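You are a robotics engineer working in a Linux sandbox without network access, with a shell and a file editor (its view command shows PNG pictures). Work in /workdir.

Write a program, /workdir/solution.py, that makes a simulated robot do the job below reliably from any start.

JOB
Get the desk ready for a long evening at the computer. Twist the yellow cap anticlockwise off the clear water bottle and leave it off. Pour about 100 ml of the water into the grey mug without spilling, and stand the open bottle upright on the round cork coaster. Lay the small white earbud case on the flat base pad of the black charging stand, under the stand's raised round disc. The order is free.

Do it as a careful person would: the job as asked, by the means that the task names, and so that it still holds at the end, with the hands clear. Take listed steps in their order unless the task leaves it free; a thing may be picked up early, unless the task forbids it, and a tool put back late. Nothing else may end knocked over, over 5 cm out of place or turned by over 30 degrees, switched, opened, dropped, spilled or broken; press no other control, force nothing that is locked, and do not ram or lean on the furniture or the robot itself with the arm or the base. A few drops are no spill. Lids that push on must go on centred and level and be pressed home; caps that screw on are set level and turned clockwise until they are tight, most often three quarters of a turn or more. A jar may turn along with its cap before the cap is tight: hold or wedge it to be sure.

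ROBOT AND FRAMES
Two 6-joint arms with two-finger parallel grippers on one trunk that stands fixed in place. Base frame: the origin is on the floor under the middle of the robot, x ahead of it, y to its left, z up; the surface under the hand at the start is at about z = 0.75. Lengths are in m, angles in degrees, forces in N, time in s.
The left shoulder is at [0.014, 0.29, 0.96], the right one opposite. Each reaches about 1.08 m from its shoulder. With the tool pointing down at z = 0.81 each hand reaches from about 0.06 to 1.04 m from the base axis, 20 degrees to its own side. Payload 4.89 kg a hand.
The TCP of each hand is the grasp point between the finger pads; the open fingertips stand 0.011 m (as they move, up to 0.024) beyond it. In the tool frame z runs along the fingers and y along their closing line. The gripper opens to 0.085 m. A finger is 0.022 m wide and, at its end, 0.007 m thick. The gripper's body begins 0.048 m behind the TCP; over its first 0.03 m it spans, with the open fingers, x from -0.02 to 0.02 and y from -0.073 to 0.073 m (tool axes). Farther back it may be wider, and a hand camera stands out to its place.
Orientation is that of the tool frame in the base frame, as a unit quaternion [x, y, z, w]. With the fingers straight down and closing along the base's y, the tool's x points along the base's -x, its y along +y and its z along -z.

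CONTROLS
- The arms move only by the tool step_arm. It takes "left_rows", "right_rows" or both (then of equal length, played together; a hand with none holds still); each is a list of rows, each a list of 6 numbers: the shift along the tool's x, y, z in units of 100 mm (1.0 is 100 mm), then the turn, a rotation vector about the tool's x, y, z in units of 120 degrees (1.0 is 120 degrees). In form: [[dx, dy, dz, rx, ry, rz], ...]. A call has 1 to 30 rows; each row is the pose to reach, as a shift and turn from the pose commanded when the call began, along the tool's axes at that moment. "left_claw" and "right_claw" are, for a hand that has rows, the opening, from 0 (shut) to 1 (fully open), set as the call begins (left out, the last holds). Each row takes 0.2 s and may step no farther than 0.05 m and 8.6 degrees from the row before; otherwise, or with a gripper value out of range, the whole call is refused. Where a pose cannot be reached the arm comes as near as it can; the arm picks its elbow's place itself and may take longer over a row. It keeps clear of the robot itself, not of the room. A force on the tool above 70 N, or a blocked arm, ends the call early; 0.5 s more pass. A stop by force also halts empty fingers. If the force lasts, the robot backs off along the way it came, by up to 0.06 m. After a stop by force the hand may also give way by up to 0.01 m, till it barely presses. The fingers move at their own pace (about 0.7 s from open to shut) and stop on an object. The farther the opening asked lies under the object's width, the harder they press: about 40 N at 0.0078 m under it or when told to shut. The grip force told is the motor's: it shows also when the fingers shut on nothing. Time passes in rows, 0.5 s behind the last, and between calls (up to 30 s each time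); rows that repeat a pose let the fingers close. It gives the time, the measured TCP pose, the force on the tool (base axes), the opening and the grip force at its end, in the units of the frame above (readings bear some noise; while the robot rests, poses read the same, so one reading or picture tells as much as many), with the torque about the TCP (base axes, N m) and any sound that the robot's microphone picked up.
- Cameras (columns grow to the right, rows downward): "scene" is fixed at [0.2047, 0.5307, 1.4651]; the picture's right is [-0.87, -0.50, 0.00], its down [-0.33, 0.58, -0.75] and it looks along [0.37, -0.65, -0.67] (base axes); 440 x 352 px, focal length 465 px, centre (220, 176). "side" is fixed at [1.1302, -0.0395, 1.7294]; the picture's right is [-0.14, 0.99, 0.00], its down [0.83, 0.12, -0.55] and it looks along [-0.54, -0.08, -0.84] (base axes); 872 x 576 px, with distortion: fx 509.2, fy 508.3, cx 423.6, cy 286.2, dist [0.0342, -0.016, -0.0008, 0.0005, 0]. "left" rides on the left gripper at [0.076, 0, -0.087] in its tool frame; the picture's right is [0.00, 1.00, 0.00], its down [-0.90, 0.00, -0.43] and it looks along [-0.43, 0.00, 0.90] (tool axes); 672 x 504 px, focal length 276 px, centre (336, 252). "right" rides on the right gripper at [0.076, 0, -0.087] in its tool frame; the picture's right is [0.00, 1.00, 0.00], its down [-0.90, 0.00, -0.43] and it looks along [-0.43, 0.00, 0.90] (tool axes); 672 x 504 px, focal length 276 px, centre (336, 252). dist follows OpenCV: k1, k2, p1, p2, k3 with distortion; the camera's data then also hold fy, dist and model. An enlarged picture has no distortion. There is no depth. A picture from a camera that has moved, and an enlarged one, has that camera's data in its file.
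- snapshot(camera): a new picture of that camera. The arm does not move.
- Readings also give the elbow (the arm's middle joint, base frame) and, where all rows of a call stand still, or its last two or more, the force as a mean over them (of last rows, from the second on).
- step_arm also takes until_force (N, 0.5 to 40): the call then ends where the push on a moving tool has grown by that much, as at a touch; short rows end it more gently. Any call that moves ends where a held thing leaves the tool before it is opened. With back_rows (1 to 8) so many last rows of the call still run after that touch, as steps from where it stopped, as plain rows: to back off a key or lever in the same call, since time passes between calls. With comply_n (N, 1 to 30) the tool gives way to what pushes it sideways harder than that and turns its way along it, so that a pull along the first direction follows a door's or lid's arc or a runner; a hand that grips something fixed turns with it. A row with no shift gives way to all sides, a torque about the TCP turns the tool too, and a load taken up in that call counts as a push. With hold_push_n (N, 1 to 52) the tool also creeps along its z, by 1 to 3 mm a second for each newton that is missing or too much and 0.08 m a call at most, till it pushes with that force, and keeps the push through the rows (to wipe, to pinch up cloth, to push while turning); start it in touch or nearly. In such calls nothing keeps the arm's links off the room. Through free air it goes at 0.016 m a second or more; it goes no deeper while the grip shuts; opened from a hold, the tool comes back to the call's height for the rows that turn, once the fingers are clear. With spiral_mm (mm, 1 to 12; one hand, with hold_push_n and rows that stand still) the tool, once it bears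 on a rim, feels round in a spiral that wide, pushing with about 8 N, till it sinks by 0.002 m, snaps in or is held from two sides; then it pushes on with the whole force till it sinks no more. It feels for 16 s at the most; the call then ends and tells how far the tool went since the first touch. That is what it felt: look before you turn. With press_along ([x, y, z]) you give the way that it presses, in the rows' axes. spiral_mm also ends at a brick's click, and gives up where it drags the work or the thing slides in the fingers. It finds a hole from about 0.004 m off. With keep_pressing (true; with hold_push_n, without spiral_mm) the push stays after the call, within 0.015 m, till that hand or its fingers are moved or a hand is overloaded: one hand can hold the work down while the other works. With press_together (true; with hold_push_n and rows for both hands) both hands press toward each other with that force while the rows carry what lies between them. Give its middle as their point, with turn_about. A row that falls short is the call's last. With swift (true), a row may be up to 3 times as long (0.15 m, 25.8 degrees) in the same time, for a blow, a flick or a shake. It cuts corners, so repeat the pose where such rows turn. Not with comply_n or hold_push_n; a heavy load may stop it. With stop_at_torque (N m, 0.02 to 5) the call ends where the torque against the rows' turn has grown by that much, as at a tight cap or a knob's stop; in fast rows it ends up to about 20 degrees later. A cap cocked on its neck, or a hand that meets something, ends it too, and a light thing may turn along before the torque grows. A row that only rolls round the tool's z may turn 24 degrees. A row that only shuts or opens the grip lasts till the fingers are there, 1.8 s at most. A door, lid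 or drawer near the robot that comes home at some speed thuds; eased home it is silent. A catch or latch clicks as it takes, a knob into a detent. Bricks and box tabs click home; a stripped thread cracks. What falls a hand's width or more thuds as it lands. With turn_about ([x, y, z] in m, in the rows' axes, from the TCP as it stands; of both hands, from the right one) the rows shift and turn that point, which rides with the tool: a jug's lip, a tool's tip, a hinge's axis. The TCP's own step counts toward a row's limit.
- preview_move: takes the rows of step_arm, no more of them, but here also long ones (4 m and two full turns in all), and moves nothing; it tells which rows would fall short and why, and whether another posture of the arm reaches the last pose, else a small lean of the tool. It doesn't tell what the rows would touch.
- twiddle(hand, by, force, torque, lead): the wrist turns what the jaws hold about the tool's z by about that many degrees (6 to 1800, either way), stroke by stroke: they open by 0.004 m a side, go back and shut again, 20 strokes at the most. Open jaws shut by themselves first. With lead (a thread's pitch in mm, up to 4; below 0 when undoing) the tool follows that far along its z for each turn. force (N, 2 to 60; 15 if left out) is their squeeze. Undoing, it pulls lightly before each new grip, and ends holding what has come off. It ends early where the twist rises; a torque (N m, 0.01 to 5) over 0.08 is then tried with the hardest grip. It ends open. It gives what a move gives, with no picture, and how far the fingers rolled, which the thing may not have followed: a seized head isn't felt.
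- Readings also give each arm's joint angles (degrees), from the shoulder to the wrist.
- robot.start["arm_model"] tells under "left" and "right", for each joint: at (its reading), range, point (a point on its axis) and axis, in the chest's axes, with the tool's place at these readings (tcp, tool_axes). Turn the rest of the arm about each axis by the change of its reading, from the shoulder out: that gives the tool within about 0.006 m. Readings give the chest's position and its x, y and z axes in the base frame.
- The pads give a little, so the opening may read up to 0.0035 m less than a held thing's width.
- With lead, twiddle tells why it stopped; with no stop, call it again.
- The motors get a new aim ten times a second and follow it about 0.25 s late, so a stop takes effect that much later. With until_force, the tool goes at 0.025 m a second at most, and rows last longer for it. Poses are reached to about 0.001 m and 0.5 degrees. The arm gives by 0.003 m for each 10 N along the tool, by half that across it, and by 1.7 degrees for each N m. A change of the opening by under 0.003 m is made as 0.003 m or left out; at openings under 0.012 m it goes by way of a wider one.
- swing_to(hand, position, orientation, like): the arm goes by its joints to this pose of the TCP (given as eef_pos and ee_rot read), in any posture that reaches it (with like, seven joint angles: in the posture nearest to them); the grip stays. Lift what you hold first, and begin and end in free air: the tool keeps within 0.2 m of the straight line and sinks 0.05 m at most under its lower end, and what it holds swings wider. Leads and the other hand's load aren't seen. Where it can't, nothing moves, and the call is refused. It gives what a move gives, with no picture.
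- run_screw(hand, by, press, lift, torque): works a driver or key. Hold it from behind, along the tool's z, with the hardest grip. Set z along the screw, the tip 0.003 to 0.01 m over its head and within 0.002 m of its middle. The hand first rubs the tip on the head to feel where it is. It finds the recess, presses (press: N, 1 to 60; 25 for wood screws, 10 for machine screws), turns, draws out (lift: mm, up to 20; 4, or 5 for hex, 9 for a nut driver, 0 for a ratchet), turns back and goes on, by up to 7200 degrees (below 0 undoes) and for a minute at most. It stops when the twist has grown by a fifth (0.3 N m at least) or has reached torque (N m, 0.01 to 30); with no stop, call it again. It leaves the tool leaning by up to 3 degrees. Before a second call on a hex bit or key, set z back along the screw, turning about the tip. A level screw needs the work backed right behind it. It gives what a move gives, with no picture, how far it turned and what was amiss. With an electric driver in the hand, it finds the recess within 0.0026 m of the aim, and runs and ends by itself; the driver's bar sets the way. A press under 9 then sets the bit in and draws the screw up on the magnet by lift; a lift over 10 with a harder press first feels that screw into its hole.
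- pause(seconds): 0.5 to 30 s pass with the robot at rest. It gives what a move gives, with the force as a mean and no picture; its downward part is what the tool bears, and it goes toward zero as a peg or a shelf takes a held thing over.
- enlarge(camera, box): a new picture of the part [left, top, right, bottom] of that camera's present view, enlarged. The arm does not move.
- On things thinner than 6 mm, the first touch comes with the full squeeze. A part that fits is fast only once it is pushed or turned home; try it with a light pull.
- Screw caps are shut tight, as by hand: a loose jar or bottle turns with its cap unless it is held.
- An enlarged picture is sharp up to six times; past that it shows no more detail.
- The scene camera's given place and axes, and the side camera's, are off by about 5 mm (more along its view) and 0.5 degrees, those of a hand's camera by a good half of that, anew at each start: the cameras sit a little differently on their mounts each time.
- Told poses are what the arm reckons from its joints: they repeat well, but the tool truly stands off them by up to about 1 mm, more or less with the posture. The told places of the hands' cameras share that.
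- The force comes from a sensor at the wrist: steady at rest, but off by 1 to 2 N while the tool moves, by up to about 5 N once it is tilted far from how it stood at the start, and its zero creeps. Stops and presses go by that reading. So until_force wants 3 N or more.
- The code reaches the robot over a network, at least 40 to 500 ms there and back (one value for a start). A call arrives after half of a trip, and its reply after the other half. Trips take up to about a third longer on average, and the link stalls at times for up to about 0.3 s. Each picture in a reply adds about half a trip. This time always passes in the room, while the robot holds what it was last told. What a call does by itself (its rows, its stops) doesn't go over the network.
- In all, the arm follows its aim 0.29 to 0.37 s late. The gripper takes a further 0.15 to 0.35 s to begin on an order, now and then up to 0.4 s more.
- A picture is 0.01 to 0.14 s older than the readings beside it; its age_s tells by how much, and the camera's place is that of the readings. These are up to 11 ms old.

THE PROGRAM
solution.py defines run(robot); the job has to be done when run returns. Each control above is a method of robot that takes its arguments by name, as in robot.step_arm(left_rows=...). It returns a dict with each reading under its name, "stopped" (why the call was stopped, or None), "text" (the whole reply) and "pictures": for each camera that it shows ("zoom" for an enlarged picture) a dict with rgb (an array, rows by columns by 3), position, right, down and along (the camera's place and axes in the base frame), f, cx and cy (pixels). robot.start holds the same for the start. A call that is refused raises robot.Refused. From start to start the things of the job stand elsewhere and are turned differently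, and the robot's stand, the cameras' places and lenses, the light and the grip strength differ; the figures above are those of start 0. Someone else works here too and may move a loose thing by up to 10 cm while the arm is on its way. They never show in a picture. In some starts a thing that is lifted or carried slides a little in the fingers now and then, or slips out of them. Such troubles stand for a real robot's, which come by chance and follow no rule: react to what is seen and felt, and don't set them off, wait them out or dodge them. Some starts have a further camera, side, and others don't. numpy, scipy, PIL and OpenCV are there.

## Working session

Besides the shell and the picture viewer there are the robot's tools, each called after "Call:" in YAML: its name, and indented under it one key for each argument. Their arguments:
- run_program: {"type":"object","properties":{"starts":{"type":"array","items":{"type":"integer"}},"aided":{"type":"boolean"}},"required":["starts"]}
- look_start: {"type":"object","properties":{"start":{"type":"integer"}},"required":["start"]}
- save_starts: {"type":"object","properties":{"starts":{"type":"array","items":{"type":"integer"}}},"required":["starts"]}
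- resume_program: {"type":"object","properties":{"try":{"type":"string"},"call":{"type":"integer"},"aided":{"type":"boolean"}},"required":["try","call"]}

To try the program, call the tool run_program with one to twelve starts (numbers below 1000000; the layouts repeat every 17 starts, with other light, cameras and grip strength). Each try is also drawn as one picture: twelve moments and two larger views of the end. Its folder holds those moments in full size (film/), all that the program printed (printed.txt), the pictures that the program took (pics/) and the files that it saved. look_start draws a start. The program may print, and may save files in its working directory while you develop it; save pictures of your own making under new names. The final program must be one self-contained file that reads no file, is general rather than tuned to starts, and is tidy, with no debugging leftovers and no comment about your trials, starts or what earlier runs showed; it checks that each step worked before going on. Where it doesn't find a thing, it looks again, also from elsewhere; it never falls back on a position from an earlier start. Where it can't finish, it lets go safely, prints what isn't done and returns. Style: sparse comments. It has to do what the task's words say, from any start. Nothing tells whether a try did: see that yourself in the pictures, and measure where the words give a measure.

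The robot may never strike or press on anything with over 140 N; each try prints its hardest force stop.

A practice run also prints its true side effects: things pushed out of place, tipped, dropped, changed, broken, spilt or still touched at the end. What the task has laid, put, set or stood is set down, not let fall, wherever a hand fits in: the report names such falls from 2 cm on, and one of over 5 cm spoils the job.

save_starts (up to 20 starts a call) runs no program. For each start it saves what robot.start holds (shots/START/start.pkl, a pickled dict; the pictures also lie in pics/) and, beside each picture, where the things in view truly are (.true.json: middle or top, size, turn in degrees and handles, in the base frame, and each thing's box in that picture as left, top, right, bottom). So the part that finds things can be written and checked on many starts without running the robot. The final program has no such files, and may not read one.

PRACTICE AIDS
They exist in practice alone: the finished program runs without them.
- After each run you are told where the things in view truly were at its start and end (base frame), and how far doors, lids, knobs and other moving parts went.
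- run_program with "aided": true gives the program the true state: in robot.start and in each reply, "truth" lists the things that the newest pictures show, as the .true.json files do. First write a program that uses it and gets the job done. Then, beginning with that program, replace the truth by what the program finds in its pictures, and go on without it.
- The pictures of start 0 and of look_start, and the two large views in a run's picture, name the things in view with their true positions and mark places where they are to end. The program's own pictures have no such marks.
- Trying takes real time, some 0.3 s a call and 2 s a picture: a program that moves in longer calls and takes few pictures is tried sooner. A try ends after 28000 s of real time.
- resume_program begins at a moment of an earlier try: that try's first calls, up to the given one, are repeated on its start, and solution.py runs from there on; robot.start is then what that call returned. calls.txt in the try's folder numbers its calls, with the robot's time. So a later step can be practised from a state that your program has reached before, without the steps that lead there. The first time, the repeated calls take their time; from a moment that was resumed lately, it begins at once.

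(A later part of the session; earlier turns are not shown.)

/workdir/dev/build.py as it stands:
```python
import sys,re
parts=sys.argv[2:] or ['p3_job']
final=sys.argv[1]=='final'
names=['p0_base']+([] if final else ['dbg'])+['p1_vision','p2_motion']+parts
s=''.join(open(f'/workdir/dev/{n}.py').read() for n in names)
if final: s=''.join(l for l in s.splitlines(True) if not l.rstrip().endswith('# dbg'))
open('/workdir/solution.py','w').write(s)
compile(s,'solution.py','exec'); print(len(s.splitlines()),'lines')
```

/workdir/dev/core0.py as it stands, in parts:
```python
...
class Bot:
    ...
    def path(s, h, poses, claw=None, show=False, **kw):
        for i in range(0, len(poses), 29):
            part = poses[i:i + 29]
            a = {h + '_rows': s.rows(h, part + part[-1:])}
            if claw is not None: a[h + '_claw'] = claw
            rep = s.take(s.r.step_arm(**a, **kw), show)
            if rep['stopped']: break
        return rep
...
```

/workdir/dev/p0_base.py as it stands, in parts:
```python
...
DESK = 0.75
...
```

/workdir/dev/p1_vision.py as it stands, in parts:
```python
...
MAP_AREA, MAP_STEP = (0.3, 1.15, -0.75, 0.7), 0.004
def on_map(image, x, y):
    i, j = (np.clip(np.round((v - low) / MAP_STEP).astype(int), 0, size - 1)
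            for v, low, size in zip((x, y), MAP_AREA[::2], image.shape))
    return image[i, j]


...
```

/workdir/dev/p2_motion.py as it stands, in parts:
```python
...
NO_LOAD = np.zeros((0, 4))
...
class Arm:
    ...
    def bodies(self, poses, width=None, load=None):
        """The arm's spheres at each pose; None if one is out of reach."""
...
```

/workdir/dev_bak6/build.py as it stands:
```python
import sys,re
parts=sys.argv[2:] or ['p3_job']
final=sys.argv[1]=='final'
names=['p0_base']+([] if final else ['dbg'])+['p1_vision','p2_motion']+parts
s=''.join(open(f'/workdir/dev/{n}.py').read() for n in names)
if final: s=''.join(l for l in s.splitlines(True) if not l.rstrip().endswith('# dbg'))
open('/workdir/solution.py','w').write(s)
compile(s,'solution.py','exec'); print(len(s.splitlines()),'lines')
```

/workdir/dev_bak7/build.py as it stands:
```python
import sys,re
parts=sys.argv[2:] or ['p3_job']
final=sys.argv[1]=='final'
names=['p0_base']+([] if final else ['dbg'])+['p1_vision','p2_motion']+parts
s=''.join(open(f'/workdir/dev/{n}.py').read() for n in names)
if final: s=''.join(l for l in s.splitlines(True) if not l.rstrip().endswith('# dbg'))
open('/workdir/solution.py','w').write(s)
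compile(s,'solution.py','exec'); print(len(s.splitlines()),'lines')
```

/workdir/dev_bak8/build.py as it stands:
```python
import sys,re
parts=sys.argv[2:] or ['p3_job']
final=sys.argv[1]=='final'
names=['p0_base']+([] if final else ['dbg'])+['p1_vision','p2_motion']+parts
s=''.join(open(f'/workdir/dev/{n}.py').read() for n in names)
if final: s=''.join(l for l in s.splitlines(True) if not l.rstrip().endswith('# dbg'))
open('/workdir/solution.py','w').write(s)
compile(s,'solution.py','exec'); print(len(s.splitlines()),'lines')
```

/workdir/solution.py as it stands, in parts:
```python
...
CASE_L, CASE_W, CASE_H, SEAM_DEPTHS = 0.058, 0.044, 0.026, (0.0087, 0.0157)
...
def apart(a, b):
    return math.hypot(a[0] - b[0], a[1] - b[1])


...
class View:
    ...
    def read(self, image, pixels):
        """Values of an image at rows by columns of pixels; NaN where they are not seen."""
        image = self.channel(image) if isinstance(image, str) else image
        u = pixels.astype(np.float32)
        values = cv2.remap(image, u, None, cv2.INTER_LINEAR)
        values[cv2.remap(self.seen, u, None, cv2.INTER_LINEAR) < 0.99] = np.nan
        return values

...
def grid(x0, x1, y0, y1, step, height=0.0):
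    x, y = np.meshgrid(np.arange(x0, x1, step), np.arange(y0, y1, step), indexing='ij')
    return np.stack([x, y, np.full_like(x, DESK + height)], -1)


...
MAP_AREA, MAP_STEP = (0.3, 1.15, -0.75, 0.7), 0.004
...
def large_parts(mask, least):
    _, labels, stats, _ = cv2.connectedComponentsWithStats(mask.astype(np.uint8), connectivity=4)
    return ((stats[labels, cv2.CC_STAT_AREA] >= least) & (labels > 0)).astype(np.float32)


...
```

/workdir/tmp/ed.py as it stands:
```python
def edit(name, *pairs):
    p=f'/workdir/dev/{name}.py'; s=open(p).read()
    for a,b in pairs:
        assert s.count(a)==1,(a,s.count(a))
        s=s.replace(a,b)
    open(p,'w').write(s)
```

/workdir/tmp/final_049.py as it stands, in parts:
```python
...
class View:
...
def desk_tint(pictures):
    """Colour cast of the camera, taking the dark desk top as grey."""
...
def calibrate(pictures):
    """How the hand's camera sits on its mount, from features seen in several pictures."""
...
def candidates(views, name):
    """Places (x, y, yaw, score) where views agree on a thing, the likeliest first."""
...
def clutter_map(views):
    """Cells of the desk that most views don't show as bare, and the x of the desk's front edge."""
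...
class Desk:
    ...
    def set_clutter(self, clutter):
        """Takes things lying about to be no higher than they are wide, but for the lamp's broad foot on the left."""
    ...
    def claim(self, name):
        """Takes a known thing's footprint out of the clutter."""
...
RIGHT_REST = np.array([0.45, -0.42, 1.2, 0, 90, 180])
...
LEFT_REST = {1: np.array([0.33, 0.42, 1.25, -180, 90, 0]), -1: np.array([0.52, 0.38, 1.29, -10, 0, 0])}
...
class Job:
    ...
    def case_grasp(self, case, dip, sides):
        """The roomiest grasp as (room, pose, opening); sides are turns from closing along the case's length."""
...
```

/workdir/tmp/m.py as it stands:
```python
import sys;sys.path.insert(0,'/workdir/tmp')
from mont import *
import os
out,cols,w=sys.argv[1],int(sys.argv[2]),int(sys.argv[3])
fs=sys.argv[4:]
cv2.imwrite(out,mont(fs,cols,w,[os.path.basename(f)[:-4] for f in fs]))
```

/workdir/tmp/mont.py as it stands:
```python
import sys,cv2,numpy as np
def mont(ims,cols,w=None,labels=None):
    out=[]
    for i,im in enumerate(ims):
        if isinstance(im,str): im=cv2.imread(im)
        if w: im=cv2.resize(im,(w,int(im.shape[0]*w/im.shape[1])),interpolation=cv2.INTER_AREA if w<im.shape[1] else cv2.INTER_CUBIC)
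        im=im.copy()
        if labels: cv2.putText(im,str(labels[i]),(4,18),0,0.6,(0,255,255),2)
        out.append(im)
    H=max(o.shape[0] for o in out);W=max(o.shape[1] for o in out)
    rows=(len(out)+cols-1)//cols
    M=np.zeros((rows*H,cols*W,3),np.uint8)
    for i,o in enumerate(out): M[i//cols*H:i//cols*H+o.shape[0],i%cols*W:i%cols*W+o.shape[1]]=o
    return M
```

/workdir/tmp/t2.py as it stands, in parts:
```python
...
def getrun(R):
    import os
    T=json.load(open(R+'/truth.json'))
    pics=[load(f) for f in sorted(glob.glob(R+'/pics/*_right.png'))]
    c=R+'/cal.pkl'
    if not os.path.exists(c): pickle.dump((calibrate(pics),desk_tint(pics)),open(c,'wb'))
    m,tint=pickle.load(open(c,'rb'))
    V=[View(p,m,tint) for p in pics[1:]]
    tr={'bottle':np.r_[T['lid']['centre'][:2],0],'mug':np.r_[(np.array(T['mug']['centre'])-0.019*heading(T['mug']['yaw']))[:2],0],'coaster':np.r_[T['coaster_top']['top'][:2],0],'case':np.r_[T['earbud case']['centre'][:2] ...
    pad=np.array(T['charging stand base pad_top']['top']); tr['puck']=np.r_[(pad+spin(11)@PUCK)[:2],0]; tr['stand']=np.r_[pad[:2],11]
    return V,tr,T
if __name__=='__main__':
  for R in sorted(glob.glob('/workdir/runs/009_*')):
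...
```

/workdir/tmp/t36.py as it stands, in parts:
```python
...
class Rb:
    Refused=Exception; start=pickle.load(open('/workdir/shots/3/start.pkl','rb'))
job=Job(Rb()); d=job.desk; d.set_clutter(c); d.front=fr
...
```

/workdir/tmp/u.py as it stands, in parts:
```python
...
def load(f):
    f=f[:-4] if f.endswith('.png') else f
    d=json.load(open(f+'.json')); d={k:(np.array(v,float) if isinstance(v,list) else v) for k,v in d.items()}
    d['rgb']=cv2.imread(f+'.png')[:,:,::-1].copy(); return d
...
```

View /workdir/tmp/c.png

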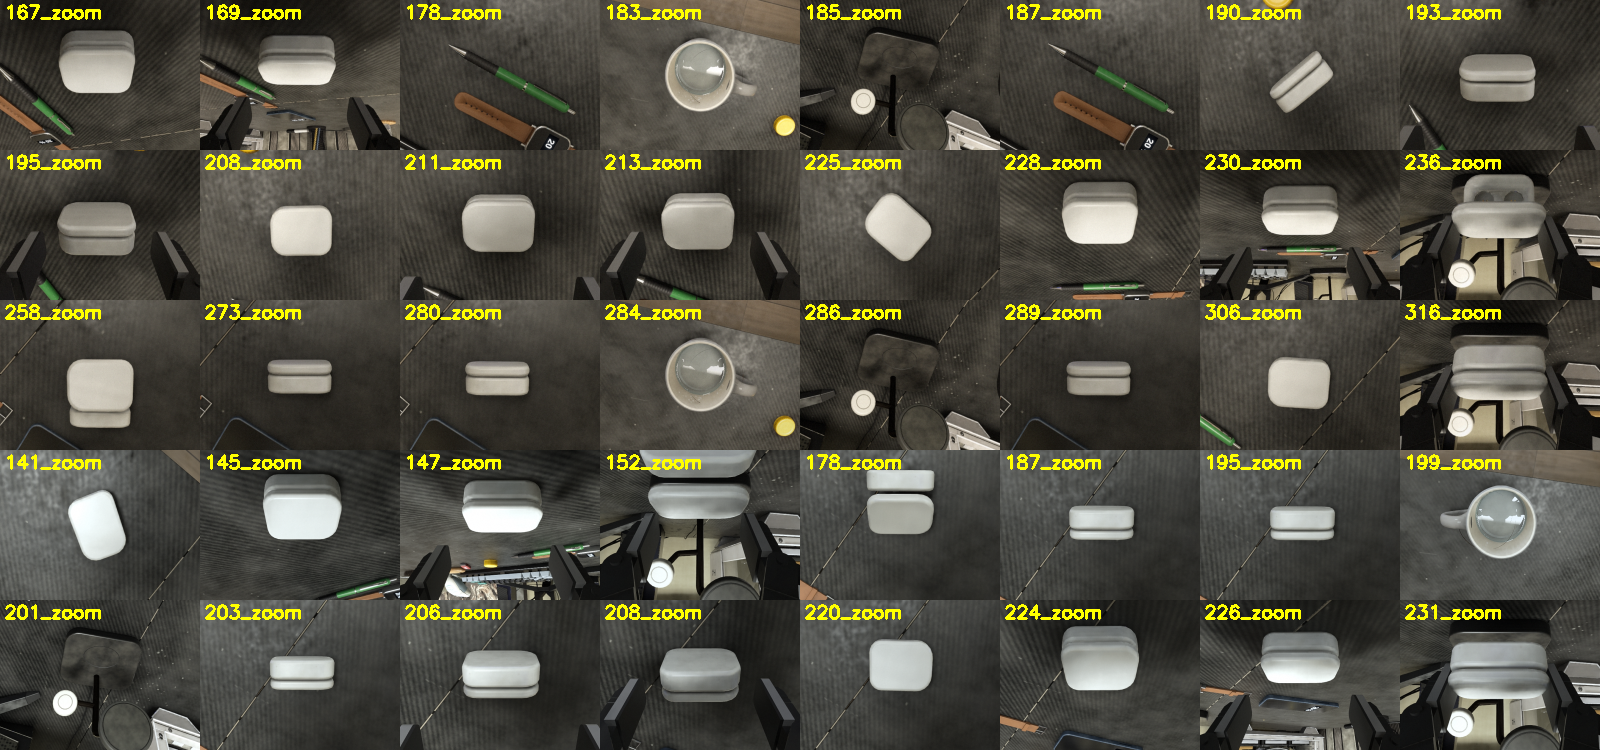

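```bash
cd /workdir && python3 - <<'E'
import cv2,numpy as np
ims=[]
for r in ('063_start167','063_start169','060_start153','060_start150'):
    f=cv2.imread(f'runs/{r}/film.png')[600:,690:1230].copy(); cv2.putText(f,r[-3:],(5,25),0,0.9,(0,255,255),2); ims.append(cv2.resize(f,(420,311)))
top=np.hstack(ims)
rows=[top]
for r in ('063_start173','063_start168'):
    f=cv2.imread(f'runs/{r}/film.png')[:600]; rows.append(cv2.resize(f,(840,394)))
cv2.imwrite('tmp/c.png',np.vstack([top,np.hstack(rows[1:])]))
E
cmp solution.py runs/063_start173/solution.py && echo same; awk '{print $4}' runs/063_start173/calls.txt | cut -c1-2 | tr '\n' ' '; P=runs/063_start173/pics; python3 tmp/m.py tmp/b.png 10 160 $(ls $P/*zoom.png | sed -n 9,58p)
```

```text
same
st st st sn st sn st sn st sn st sn st en st en st en st en st st sw st st st en st en st en st st st en st st st tw st st st st st st st st st st st en st en st st st st en st en en st pa en en st pa en en st pa en en st pa en en st pa en en st pa en en st pa en st en st st st en st st st st st st st st en st en st en st en st en st st st st st st st pa st st st en st en st en st st st st st st st pa st st st en st en st en st st en st en st st st st st st st st st st en st st en st en st st st st en st st st st st st st st st en st en st en pa st st 
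```

View /workdir/tmp/c.png

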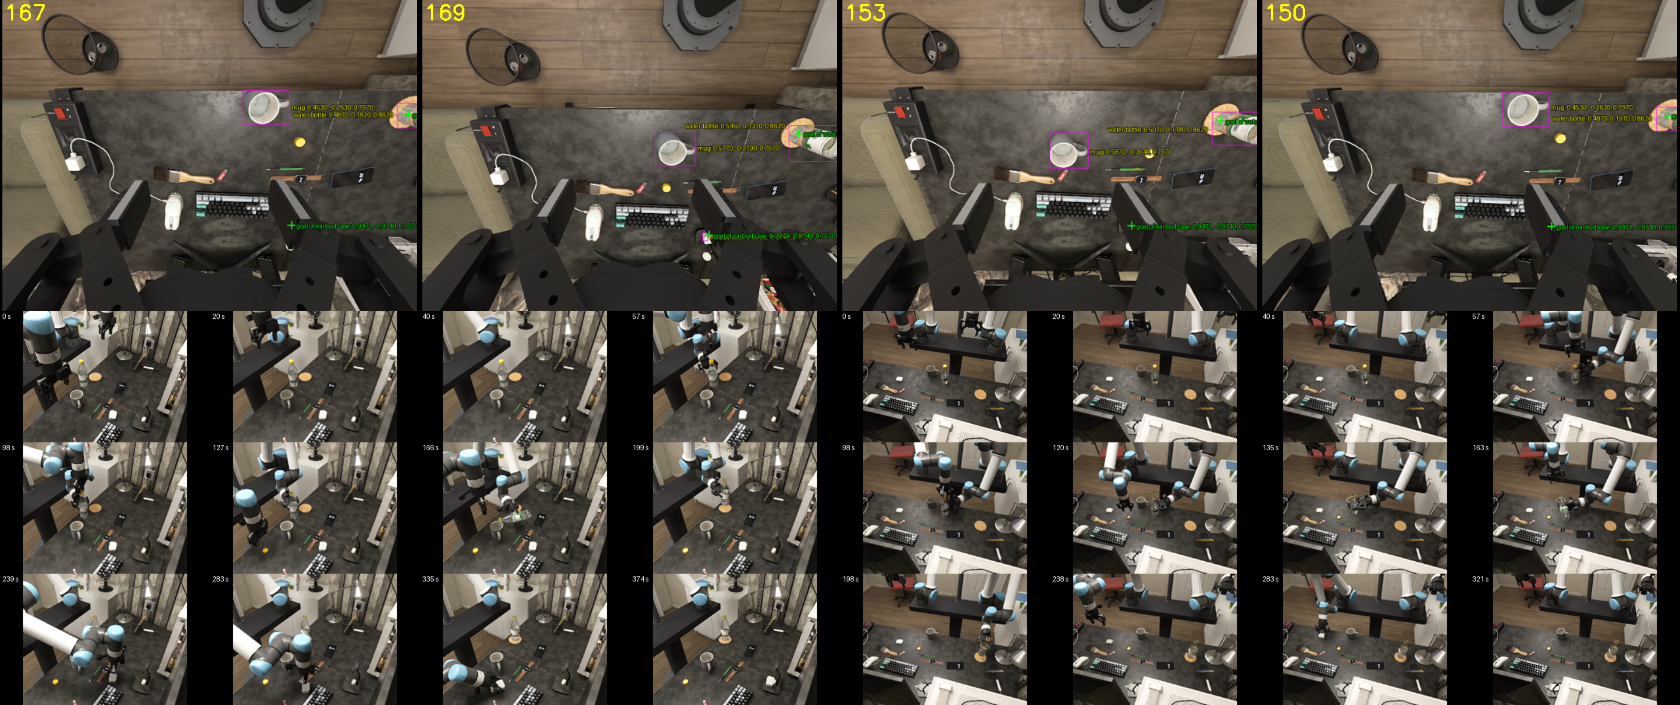

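View /workdir/tmp/b.png

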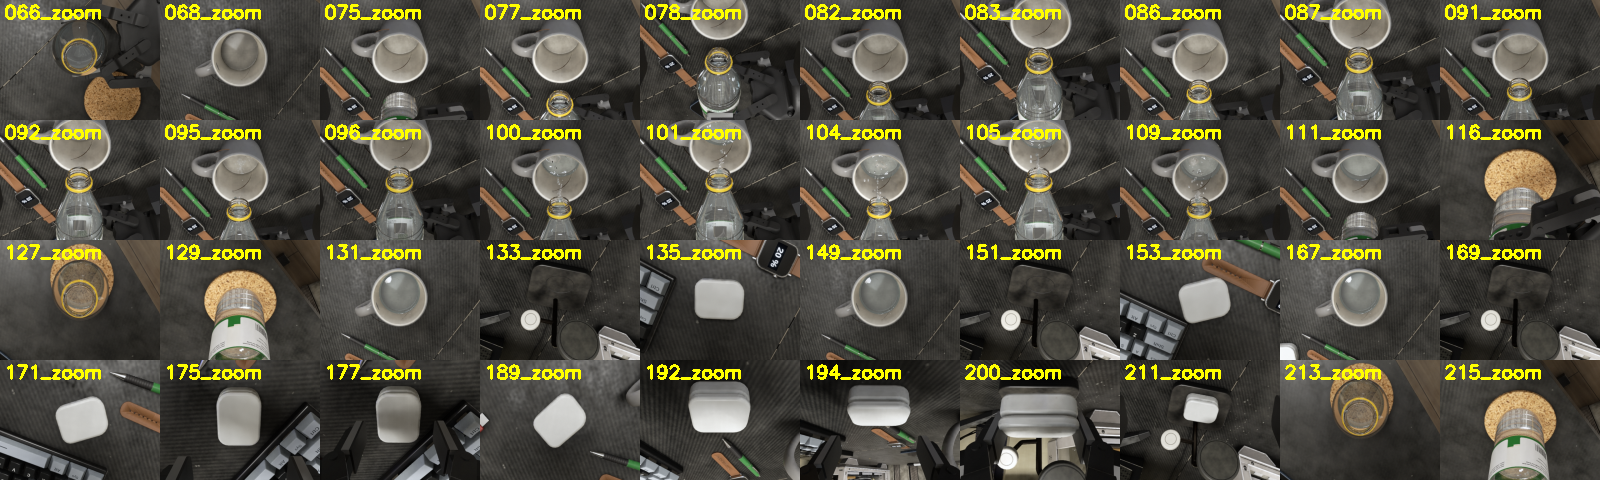

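```bash
cd /workdir && grep -n "def grasp_from_above" -A9 tmp/final_049.py; python3 dev/build.py dev >/dev/null && cat > tmp/t41.py <<'E'
import sys,warnings; sys.path.insert(0,'/workdir/tmp'); warnings.simplefilter('ignore')
from t2 import *
import pickle,re
def job_of(R):
    n=int(R.split('start')[1])
    pics=[load(f) for f in sorted(glob.glob(R+'/pics/*_right.png'))[:6]]
    m,t=calibrate(pics),desk_tint(pics[1:]); V=[View(p,m,t) for p in pics[1:]]; c,fr=clutter_map(V)
    class Rb: Refused=Exception; start=pickle.load(open('/workdir/shots/3/start.pkl','rb'))
    job=Job(Rb); d=job.desk; d.set_clutter(c); d.front=fr
    for name in ('bottle','mug','coaster','case'):
        d.places[name]=candidates(V,name)[0][:3]; d.claim(name)
    d.places['stand']=np.array([0.947,-0.024,11]); d.claim('stand')
    d.places['case']=np.array([0.795,-0.076,-68.]); d.claim('case'); d.places['bottle']=d.places['coaster']; d.handle=-38
    job.left.pose=LEFT_REST[-1]; job.left.flip=-1; job.right.pose=RIGHT_REST
    return job
if __name__=='__main__':
    ims=[]
    for R in sorted(glob.glob('/workdir/runs/*_start*')):
        n=int(R.split('start')[1])
        if n%17!=3 or int(R.split('/')[-1][:3])<24 or 53<=int(R.split('/')[-1][:3])<=59 or len(glob.glob(R+'/pics/*_right.png'))<6: continue
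        job=job_of(R); case=job.desk.places['case']
        print(R[-12:],'slant %.4f'%job.case_grasp(case,50,(0,180))[0],[[round(float(job.case_grasp(case,dip,s)[0]),4) for s in ((0,180),(90,270))] for dip in (90,77,65)])
        im=cv2.cvtColor(job.desk.clutter.astype(np.uint8)*255,cv2.COLOR_GRAY2BGR); i,j=int((0.795-0.3)/0.004),int((0.75-0.076)/0.004)
        im[i,j]=(0,0,255); im=cv2.resize(im[i-40:i+40,j-40:j+40][::-1,::-1],None,fx=4,fy=4,interpolation=0); cv2.putText(im,str(n),(5,25),0,0.8,(0,200,0),2); ims.append(im)
    while len(ims)%5: ims.append(ims[0]*0)
    cv2.imwrite('/workdir/tmp/c.png',np.vstack([np.hstack(ims[i:i+5]) for i in range(0,len(ims),5)]))
E
python3 tmp/t41.py; python3 dev/build.py final
```

```text
1311:    def grasp_from_above(self, case, sides):
1312-        room, pose, opening = self.case_grasp(case, 90, sides)
1313-        if room < -0.004:
1314-            raise Stuck('there is no room for the fingers round the case')
1315-        return pose, opening
1316-
1317-    def case_still_there(self):
1318-        case = self.desk.places['case']
1319-        view = self.eye.zoom(at(case, CASE_H), 0.06)
1320-        return view is not None and case_shows(view, case, self.eye.look)
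1609 linesTraceback (most recent call last):
  File "/workdir/tmp/t41.py", line 21, in <module>
    job=job_of(R); case=job.desk.places['case']
  File "/workdir/tmp/t41.py", line 9, in job_of
    job=Job(Rb); d=job.desk; d.set_clutter(c); d.front=fr
        ^^^
NameError: name 'Job' is not defined
```

View /workdir/tmp/c.png

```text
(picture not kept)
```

```bash
cd /workdir && python3 - <<'E'
s=open('tmp/t41.py').read()
s=s.replace("import pickle,re\n","import pickle,re\nexec(open('/workdir/solution.py').read())\n")
open('tmp/t41.py','w').write(s)
E
python3 tmp/t41.py
```

```text
024_start105 slant -0.0147 [[-0.0065, -0.0029], [-0.0087, -0.0029], [-0.0097, -0.0029]]
029_start122 slant -0.0147 [[-0.0065, -0.0029], [-0.0096, -0.0029], [-0.0109, -0.0029]]
052_start139 slant -0.0149 [[-0.0031, -0.0029], [-0.0069, -0.0029], [-0.0076, -0.0029]]
060_start156 slant -0.0147 [[-0.0065, -0.0029], [-0.0087, -0.0029], [-0.0097, -0.0029]]
063_start173 slant -0.0144 [[-0.0065, -0.0029], [-0.0096, -0.0029], [-0.0097, -0.0029]]
```

```bash
cd /workdir && cat > tmp/t42.py <<'E'
import sys; sys.path.insert(0,'/workdir/tmp')
import t41
from t41 import *
def wide(c,cells,grown):
    small,large=(cv2.getStructuringElement(cv2.MORPH_ELLIPSE,(n,n)) for n in (cells,grown))
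    return cv2.dilate(cv2.erode(c.astype(np.uint8),small),large)&c
ims=[]
for r in ('024_start105','029_start122','052_start139','060_start156','063_start173'):
    job=job_of('/workdir/runs/'+r); d=job.desk; case=d.places['case']; c=d.clutter
    out=[]
    for a,b in ((11,19),(13,21)):
        L=list(d.layers); L[2]=(0.042,cv2.distanceTransform(1-wide(c,a,b),cv2.DIST_L2,5)*MAP_STEP-MAP_STEP/2); d.layers=L
        out.append([round(float(job.case_grasp(case,dip,s)[0]),4) for dip,s in ((50,(0,180)),(90,(0,180)),(90,(90,270)))])
    print(r,out)
    im=np.zeros(c.shape+(3,),np.uint8); im[c]=(110,110,110); im[wide(c,9,17)>0]=(0,200,255); im[wide(c,11,19)>0]=(0,200,0); im[wide(c,13,21)>0]=(255,255,255)
    ims.append(im[::-1,::-1])
ims.append(ims[0]*0)
cv2.imwrite('/workdir/tmp/c.png',cv2.resize(np.vstack([np.hstack(ims[:3]),np.hstack(ims[3:])]),None,fx=1.3,fy=1.3,interpolation=0))
E
python3 tmp/t42.py
```

```text
024_start105 [[-0.0147, -0.0065, -0.0029], [-0.0147, -0.0065, -0.0029]]
029_start122 [[-0.0147, -0.0065, -0.0029], [-0.0147, -0.0065, -0.0029]]
052_start139 [[-0.0149, -0.0031, -0.0029], [-0.0149, -0.0031, -0.0029]]
060_start156 [[-0.0147, -0.0065, -0.0029], [-0.0147, -0.0065, -0.0029]]
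063_start173 [[-0.0144, -0.0065, -0.0029], [-0.0144, -0.0065, -0.0029]]
```

View /workdir/tmp/c.png

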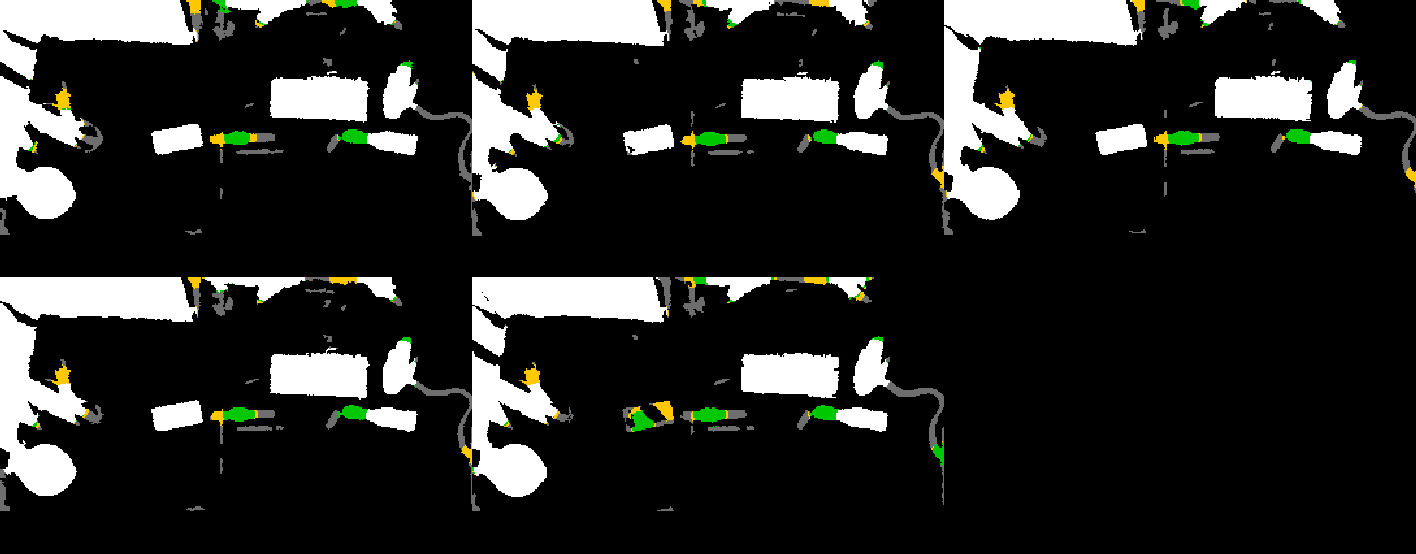

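```bash
cd /workdir && cat > tmp/t43.py <<'E'
import sys; sys.path.insert(0,'/workdir/tmp')
from t41 import *
job=job_of('/workdir/runs/063_start173'); d=job.desk; case=d.places['case']; arm=job.right
for s in ((0,180),(90,270)):
    room,pose,op=job.case_grasp(case,90,s); B=arm.bodies([pose],op,NO_LOAD)[0]; r=d.room(B,('top','case'))
    print(s,round(room,4),pose.round(3),'no clutter',d.room(B,('top','case','clutter')).min().round(4))
    for k in np.argsort(r)[:6]:
        x,y,z,rad=B[k]; print('  ',k,B[k].round(3),r[k].round(4),[(h,round(float(np.hypot(on_map(D,x,y),max(z-DESK-h,0))-rad),4)) for h,D in d.layers])
E
python3 tmp/t43.py
```

```text
(0, 180) -0.0065 [  0.8  -0.1   0.8  22.   90.  180. ] no clutter 0.0839
   21 [ 0.8 -0.1  0.8  0. ] -0.0065 [(0.013, 0.02), (0.026, 0.0074), (0.042, -0.0065), (0.42, 0.3942)]
   22 [ 0.8 -0.1  0.8  0. ] 0.0056 [(0.013, 0.0345), (0.026, 0.0215), (0.042, 0.0056), (0.42, 0.39)]
   18 [ 0.8 -0.1  0.8  0. ] 0.006 [(0.013, 0.0082), (0.026, 0.006), (0.042, 0.006), (0.42, 0.4058)]
   17 [ 0.8 -0.1  0.8  0. ] 0.006 [(0.013, 0.006), (0.026, 0.006), (0.042, 0.006), (0.42, 0.4058)]
   19 [ 0.8 -0.1  0.8  0. ] 0.006 [(0.013, 0.0141), (0.026, 0.0062), (0.042, 0.006), (0.42, 0.4058)]
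   20 [ 0.8 -0.1  0.8  0. ] 0.006 [(0.013, 0.023), (0.026, 0.0117), (0.042, 0.006), (0.42, 0.4058)]
(90, 270) -0.0029 [  0.8  -0.1   0.8 112.   90.  180. ] no clutter 0.0713
   13 [ 0.8 -0.1  0.8  0. ] -0.002 [(0.013, -0.002), (0.026, 0.066), (0.042, 0.066), (0.42, 0.3459)]
   17 [ 0.8 -0.1  0.8  0. ] -0.002 [(0.013, -0.002), (0.026, 0.054), (0.042, 0.054), (0.42, 0.3531)]
   18 [ 0.8 -0.1  0.8  0. ] 0.0004 [(0.013, 0.0004), (0.026, 0.054), (0.042, 0.054), (0.42, 0.3531)]
   14 [ 0.8 -0.1  0.8  0. ] 0.0004 [(0.013, 0.0004), (0.026, 0.066), (0.042, 0.066), (0.42, 0.3459)]
   8 [ 0.8 -0.1  0.8  0. ] 0.0022 [(0.013, 0.0223), (0.026, 0.0108), (0.042, 0.0022), (0.42, 0.4056)]
   19 [ 0.8 -0.1  0.8  0. ] 0.0081 [(0.013, 0.0081), (0.026, 0.054), (0.042, 0.054), (0.42, 0.3531)]
```

```bash
cd /workdir && python3 - <<'E'
import sys; sys.path.insert(0,'tmp')
from ed import edit
edit('p2_motion',('''        """Takes a known thing's footprint out of the clutter."""''','''        """Takes a known thing's footprint out of the clutter, with the slivers that its height leaves round it."""'''),
('''            own = (u < CASE_L / 2 + 0.009) & (v < CASE_W / 2 + 0.009)
''','''            gap = np.maximum(u - CASE_L / 2, v - CASE_W / 2) - 0.009
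'''),
('''            own = np.hypot(u, v) < {'bottle': 0.05, 'coaster': 0.065}.get(name, 0.095)
        self.set_clutter(large_parts(self.clutter & ~own, 12) > 0)
''','''            gap = np.hypot(u, v) - {'bottle': 0.05, 'coaster': 0.065}.get(name, 0.095)
        rest = large_parts(self.clutter & (gap >= 0), 12) > 0
        _, labels = cv2.connectedComponents(rest.astype(np.uint8))
        self.set_clutter(rest & np.isin(labels, labels[gap > 0.014]))
'''))
E
python3 dev/build.py final; cat > tmp/t44.py <<'E'
import sys,warnings; sys.path.insert(0,'/workdir/tmp'); warnings.simplefilter('ignore')
from t2 import *
OLD={}; exec(open('/workdir/tmp/final_060.py').read(),OLD); NEW={}; exec(open('/workdir/solution.py').read(),NEW)
ims=[]
for R in sorted(glob.glob('/workdir/runs/06[03]_start*')):
    pics=[load(f) for f in sorted(glob.glob(R+'/pics/*_right.png'))[:6]]
    m,t=calibrate(pics),desk_tint(pics[1:]); V=[View(p,m,t) for p in pics[1:]]; c,fr=clutter_map(V)
    P={n:candidates(V,n)[0][:3] for n in ('bottle','mug','coaster','case')}; C=[]
    for G in (OLD,NEW):
        d=G['Desk'](); d.set_clutter(c)
        for n in P: d.places[n]=P[n]; d.claim(n)
        C.append(d.clutter)
    diff=C[0]&~C[1]; pts=grid(*MAP_AREA,MAP_STEP)[diff]
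    if len(pts): print(R[-3:],len(pts),pts.mean(0)[:2].round(3),min(P,key=lambda n:apart(P[n],pts.mean(0))))
    if len(pts) or R[-3:]=='160':
        im=np.zeros(c.shape+(3,),np.uint8); im[c]=(70,70,70); im[C[1]]=255; im[diff]=(0,0,255); im=im[::-1,::-1].copy(); cv2.putText(im,R[-3:],(150,200),0,0.6,(0,200,0),2); ims.append(im)
while len(ims)%4: ims.append(ims[0]*0)
cv2.imwrite('/workdir/tmp/c.png',np.vstack([np.hstack(ims[i:i+4]) for i in range(0,len(ims),4)]))
E
python3 tmp/t44.py; python3 - <<'E'
import shutil; shutil.copy('/workdir/tmp/c.png','/workdir/tmp/b.png')
E
python3 tmp/t41.py
```

```text
1611 lines
150 20 [ 0.6 -0.4] case
151 14 [ 0.7 -0.4] case
152 14 [ 0.9 -0.1] case
156 19 [ 0.8 -0.1] case
159 15 [0.6 0.1] bottle
163 15 [ 0.6 -0.6] mug
168 40 [ 0.7 -0.5] case
169 30 [ 0.9 -0.1] case
171 21 [ 0.6 -0.5] case
173 31 [ 0.8 -0.1] case
024_start105 slant -0.0147 [[-0.0065, 0.0037], [-0.0087, 0.0098], [-0.0097, 0.0109]]
029_start122 slant -0.0147 [[-0.0065, 0.0052], [-0.0096, 0.0122], [-0.0109, 0.0138]]
052_start139 slant -0.0149 [[-0.0031, 0.0006], [-0.0069, 0.0067], [-0.0076, 0.0088]]
060_start156 slant -0.0147 [[-0.0065, 0.0006], [-0.0087, 0.0067], [-0.0097, 0.0088]]
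063_start173 slant -0.0144 [[-0.0065, 0.0013], [-0.0096, 0.009], [-0.0097, 0.0109]]
```

View /workdir/tmp/b.png

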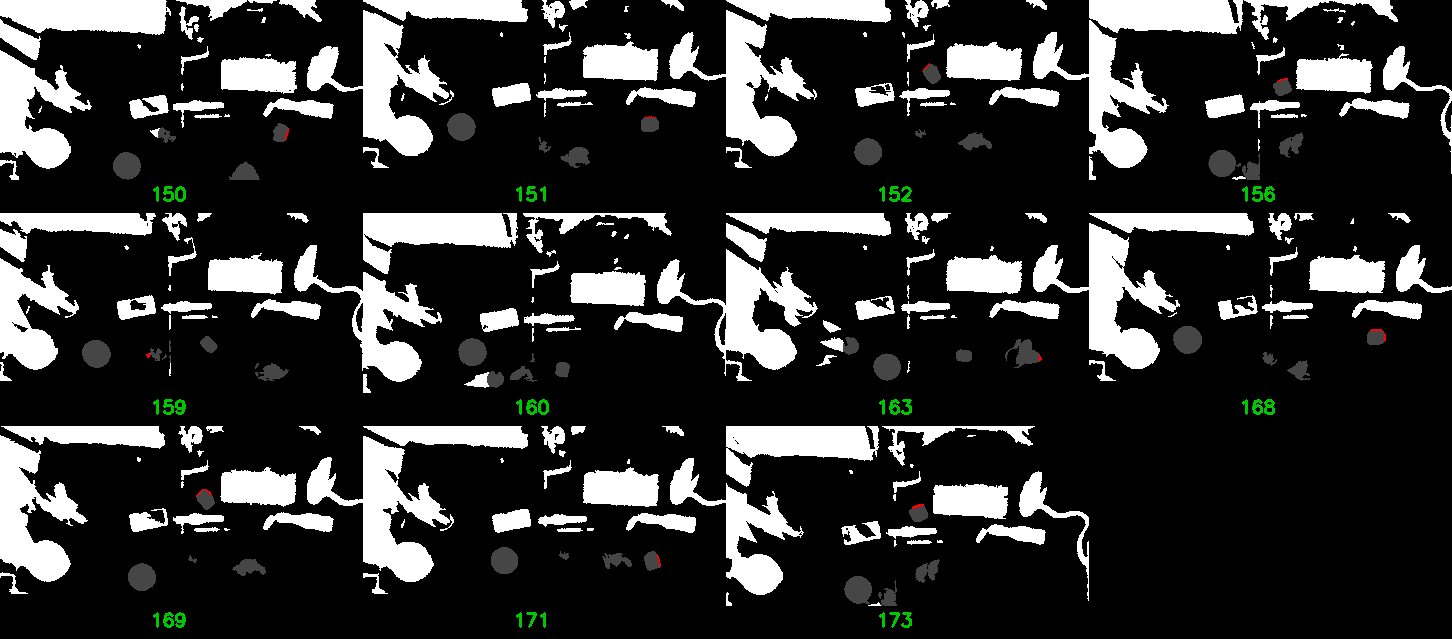

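```bash
cd /workdir && python3 dev/build.py dev && (python3 tmp/fake.py all 0 > tmp/f0.txt 2>&1 & python3 tmp/fake.py all 1 > tmp/f1.txt 2>&1; wait; cut -c1-6 tmp/f0.txt tmp/f1.txt | tr '\n' ' '); python3 dev/build.py final && python3 tmp/lint.py | head -3; awk 'length>120' solution.py; cp solution.py tmp/final_064.py
```

```text
1650 lines
0 ok   2 ok   4 ok   6 ok   8 ok   10 ok  12 ok  14 ok  16 ok  1 ok   3 ok   5 ok   7 ok   9 ok   11 ok  13 ok  15 ok  1611 lines
unused top ['run']
Stuck unused [] set()
View unused [] set()
```

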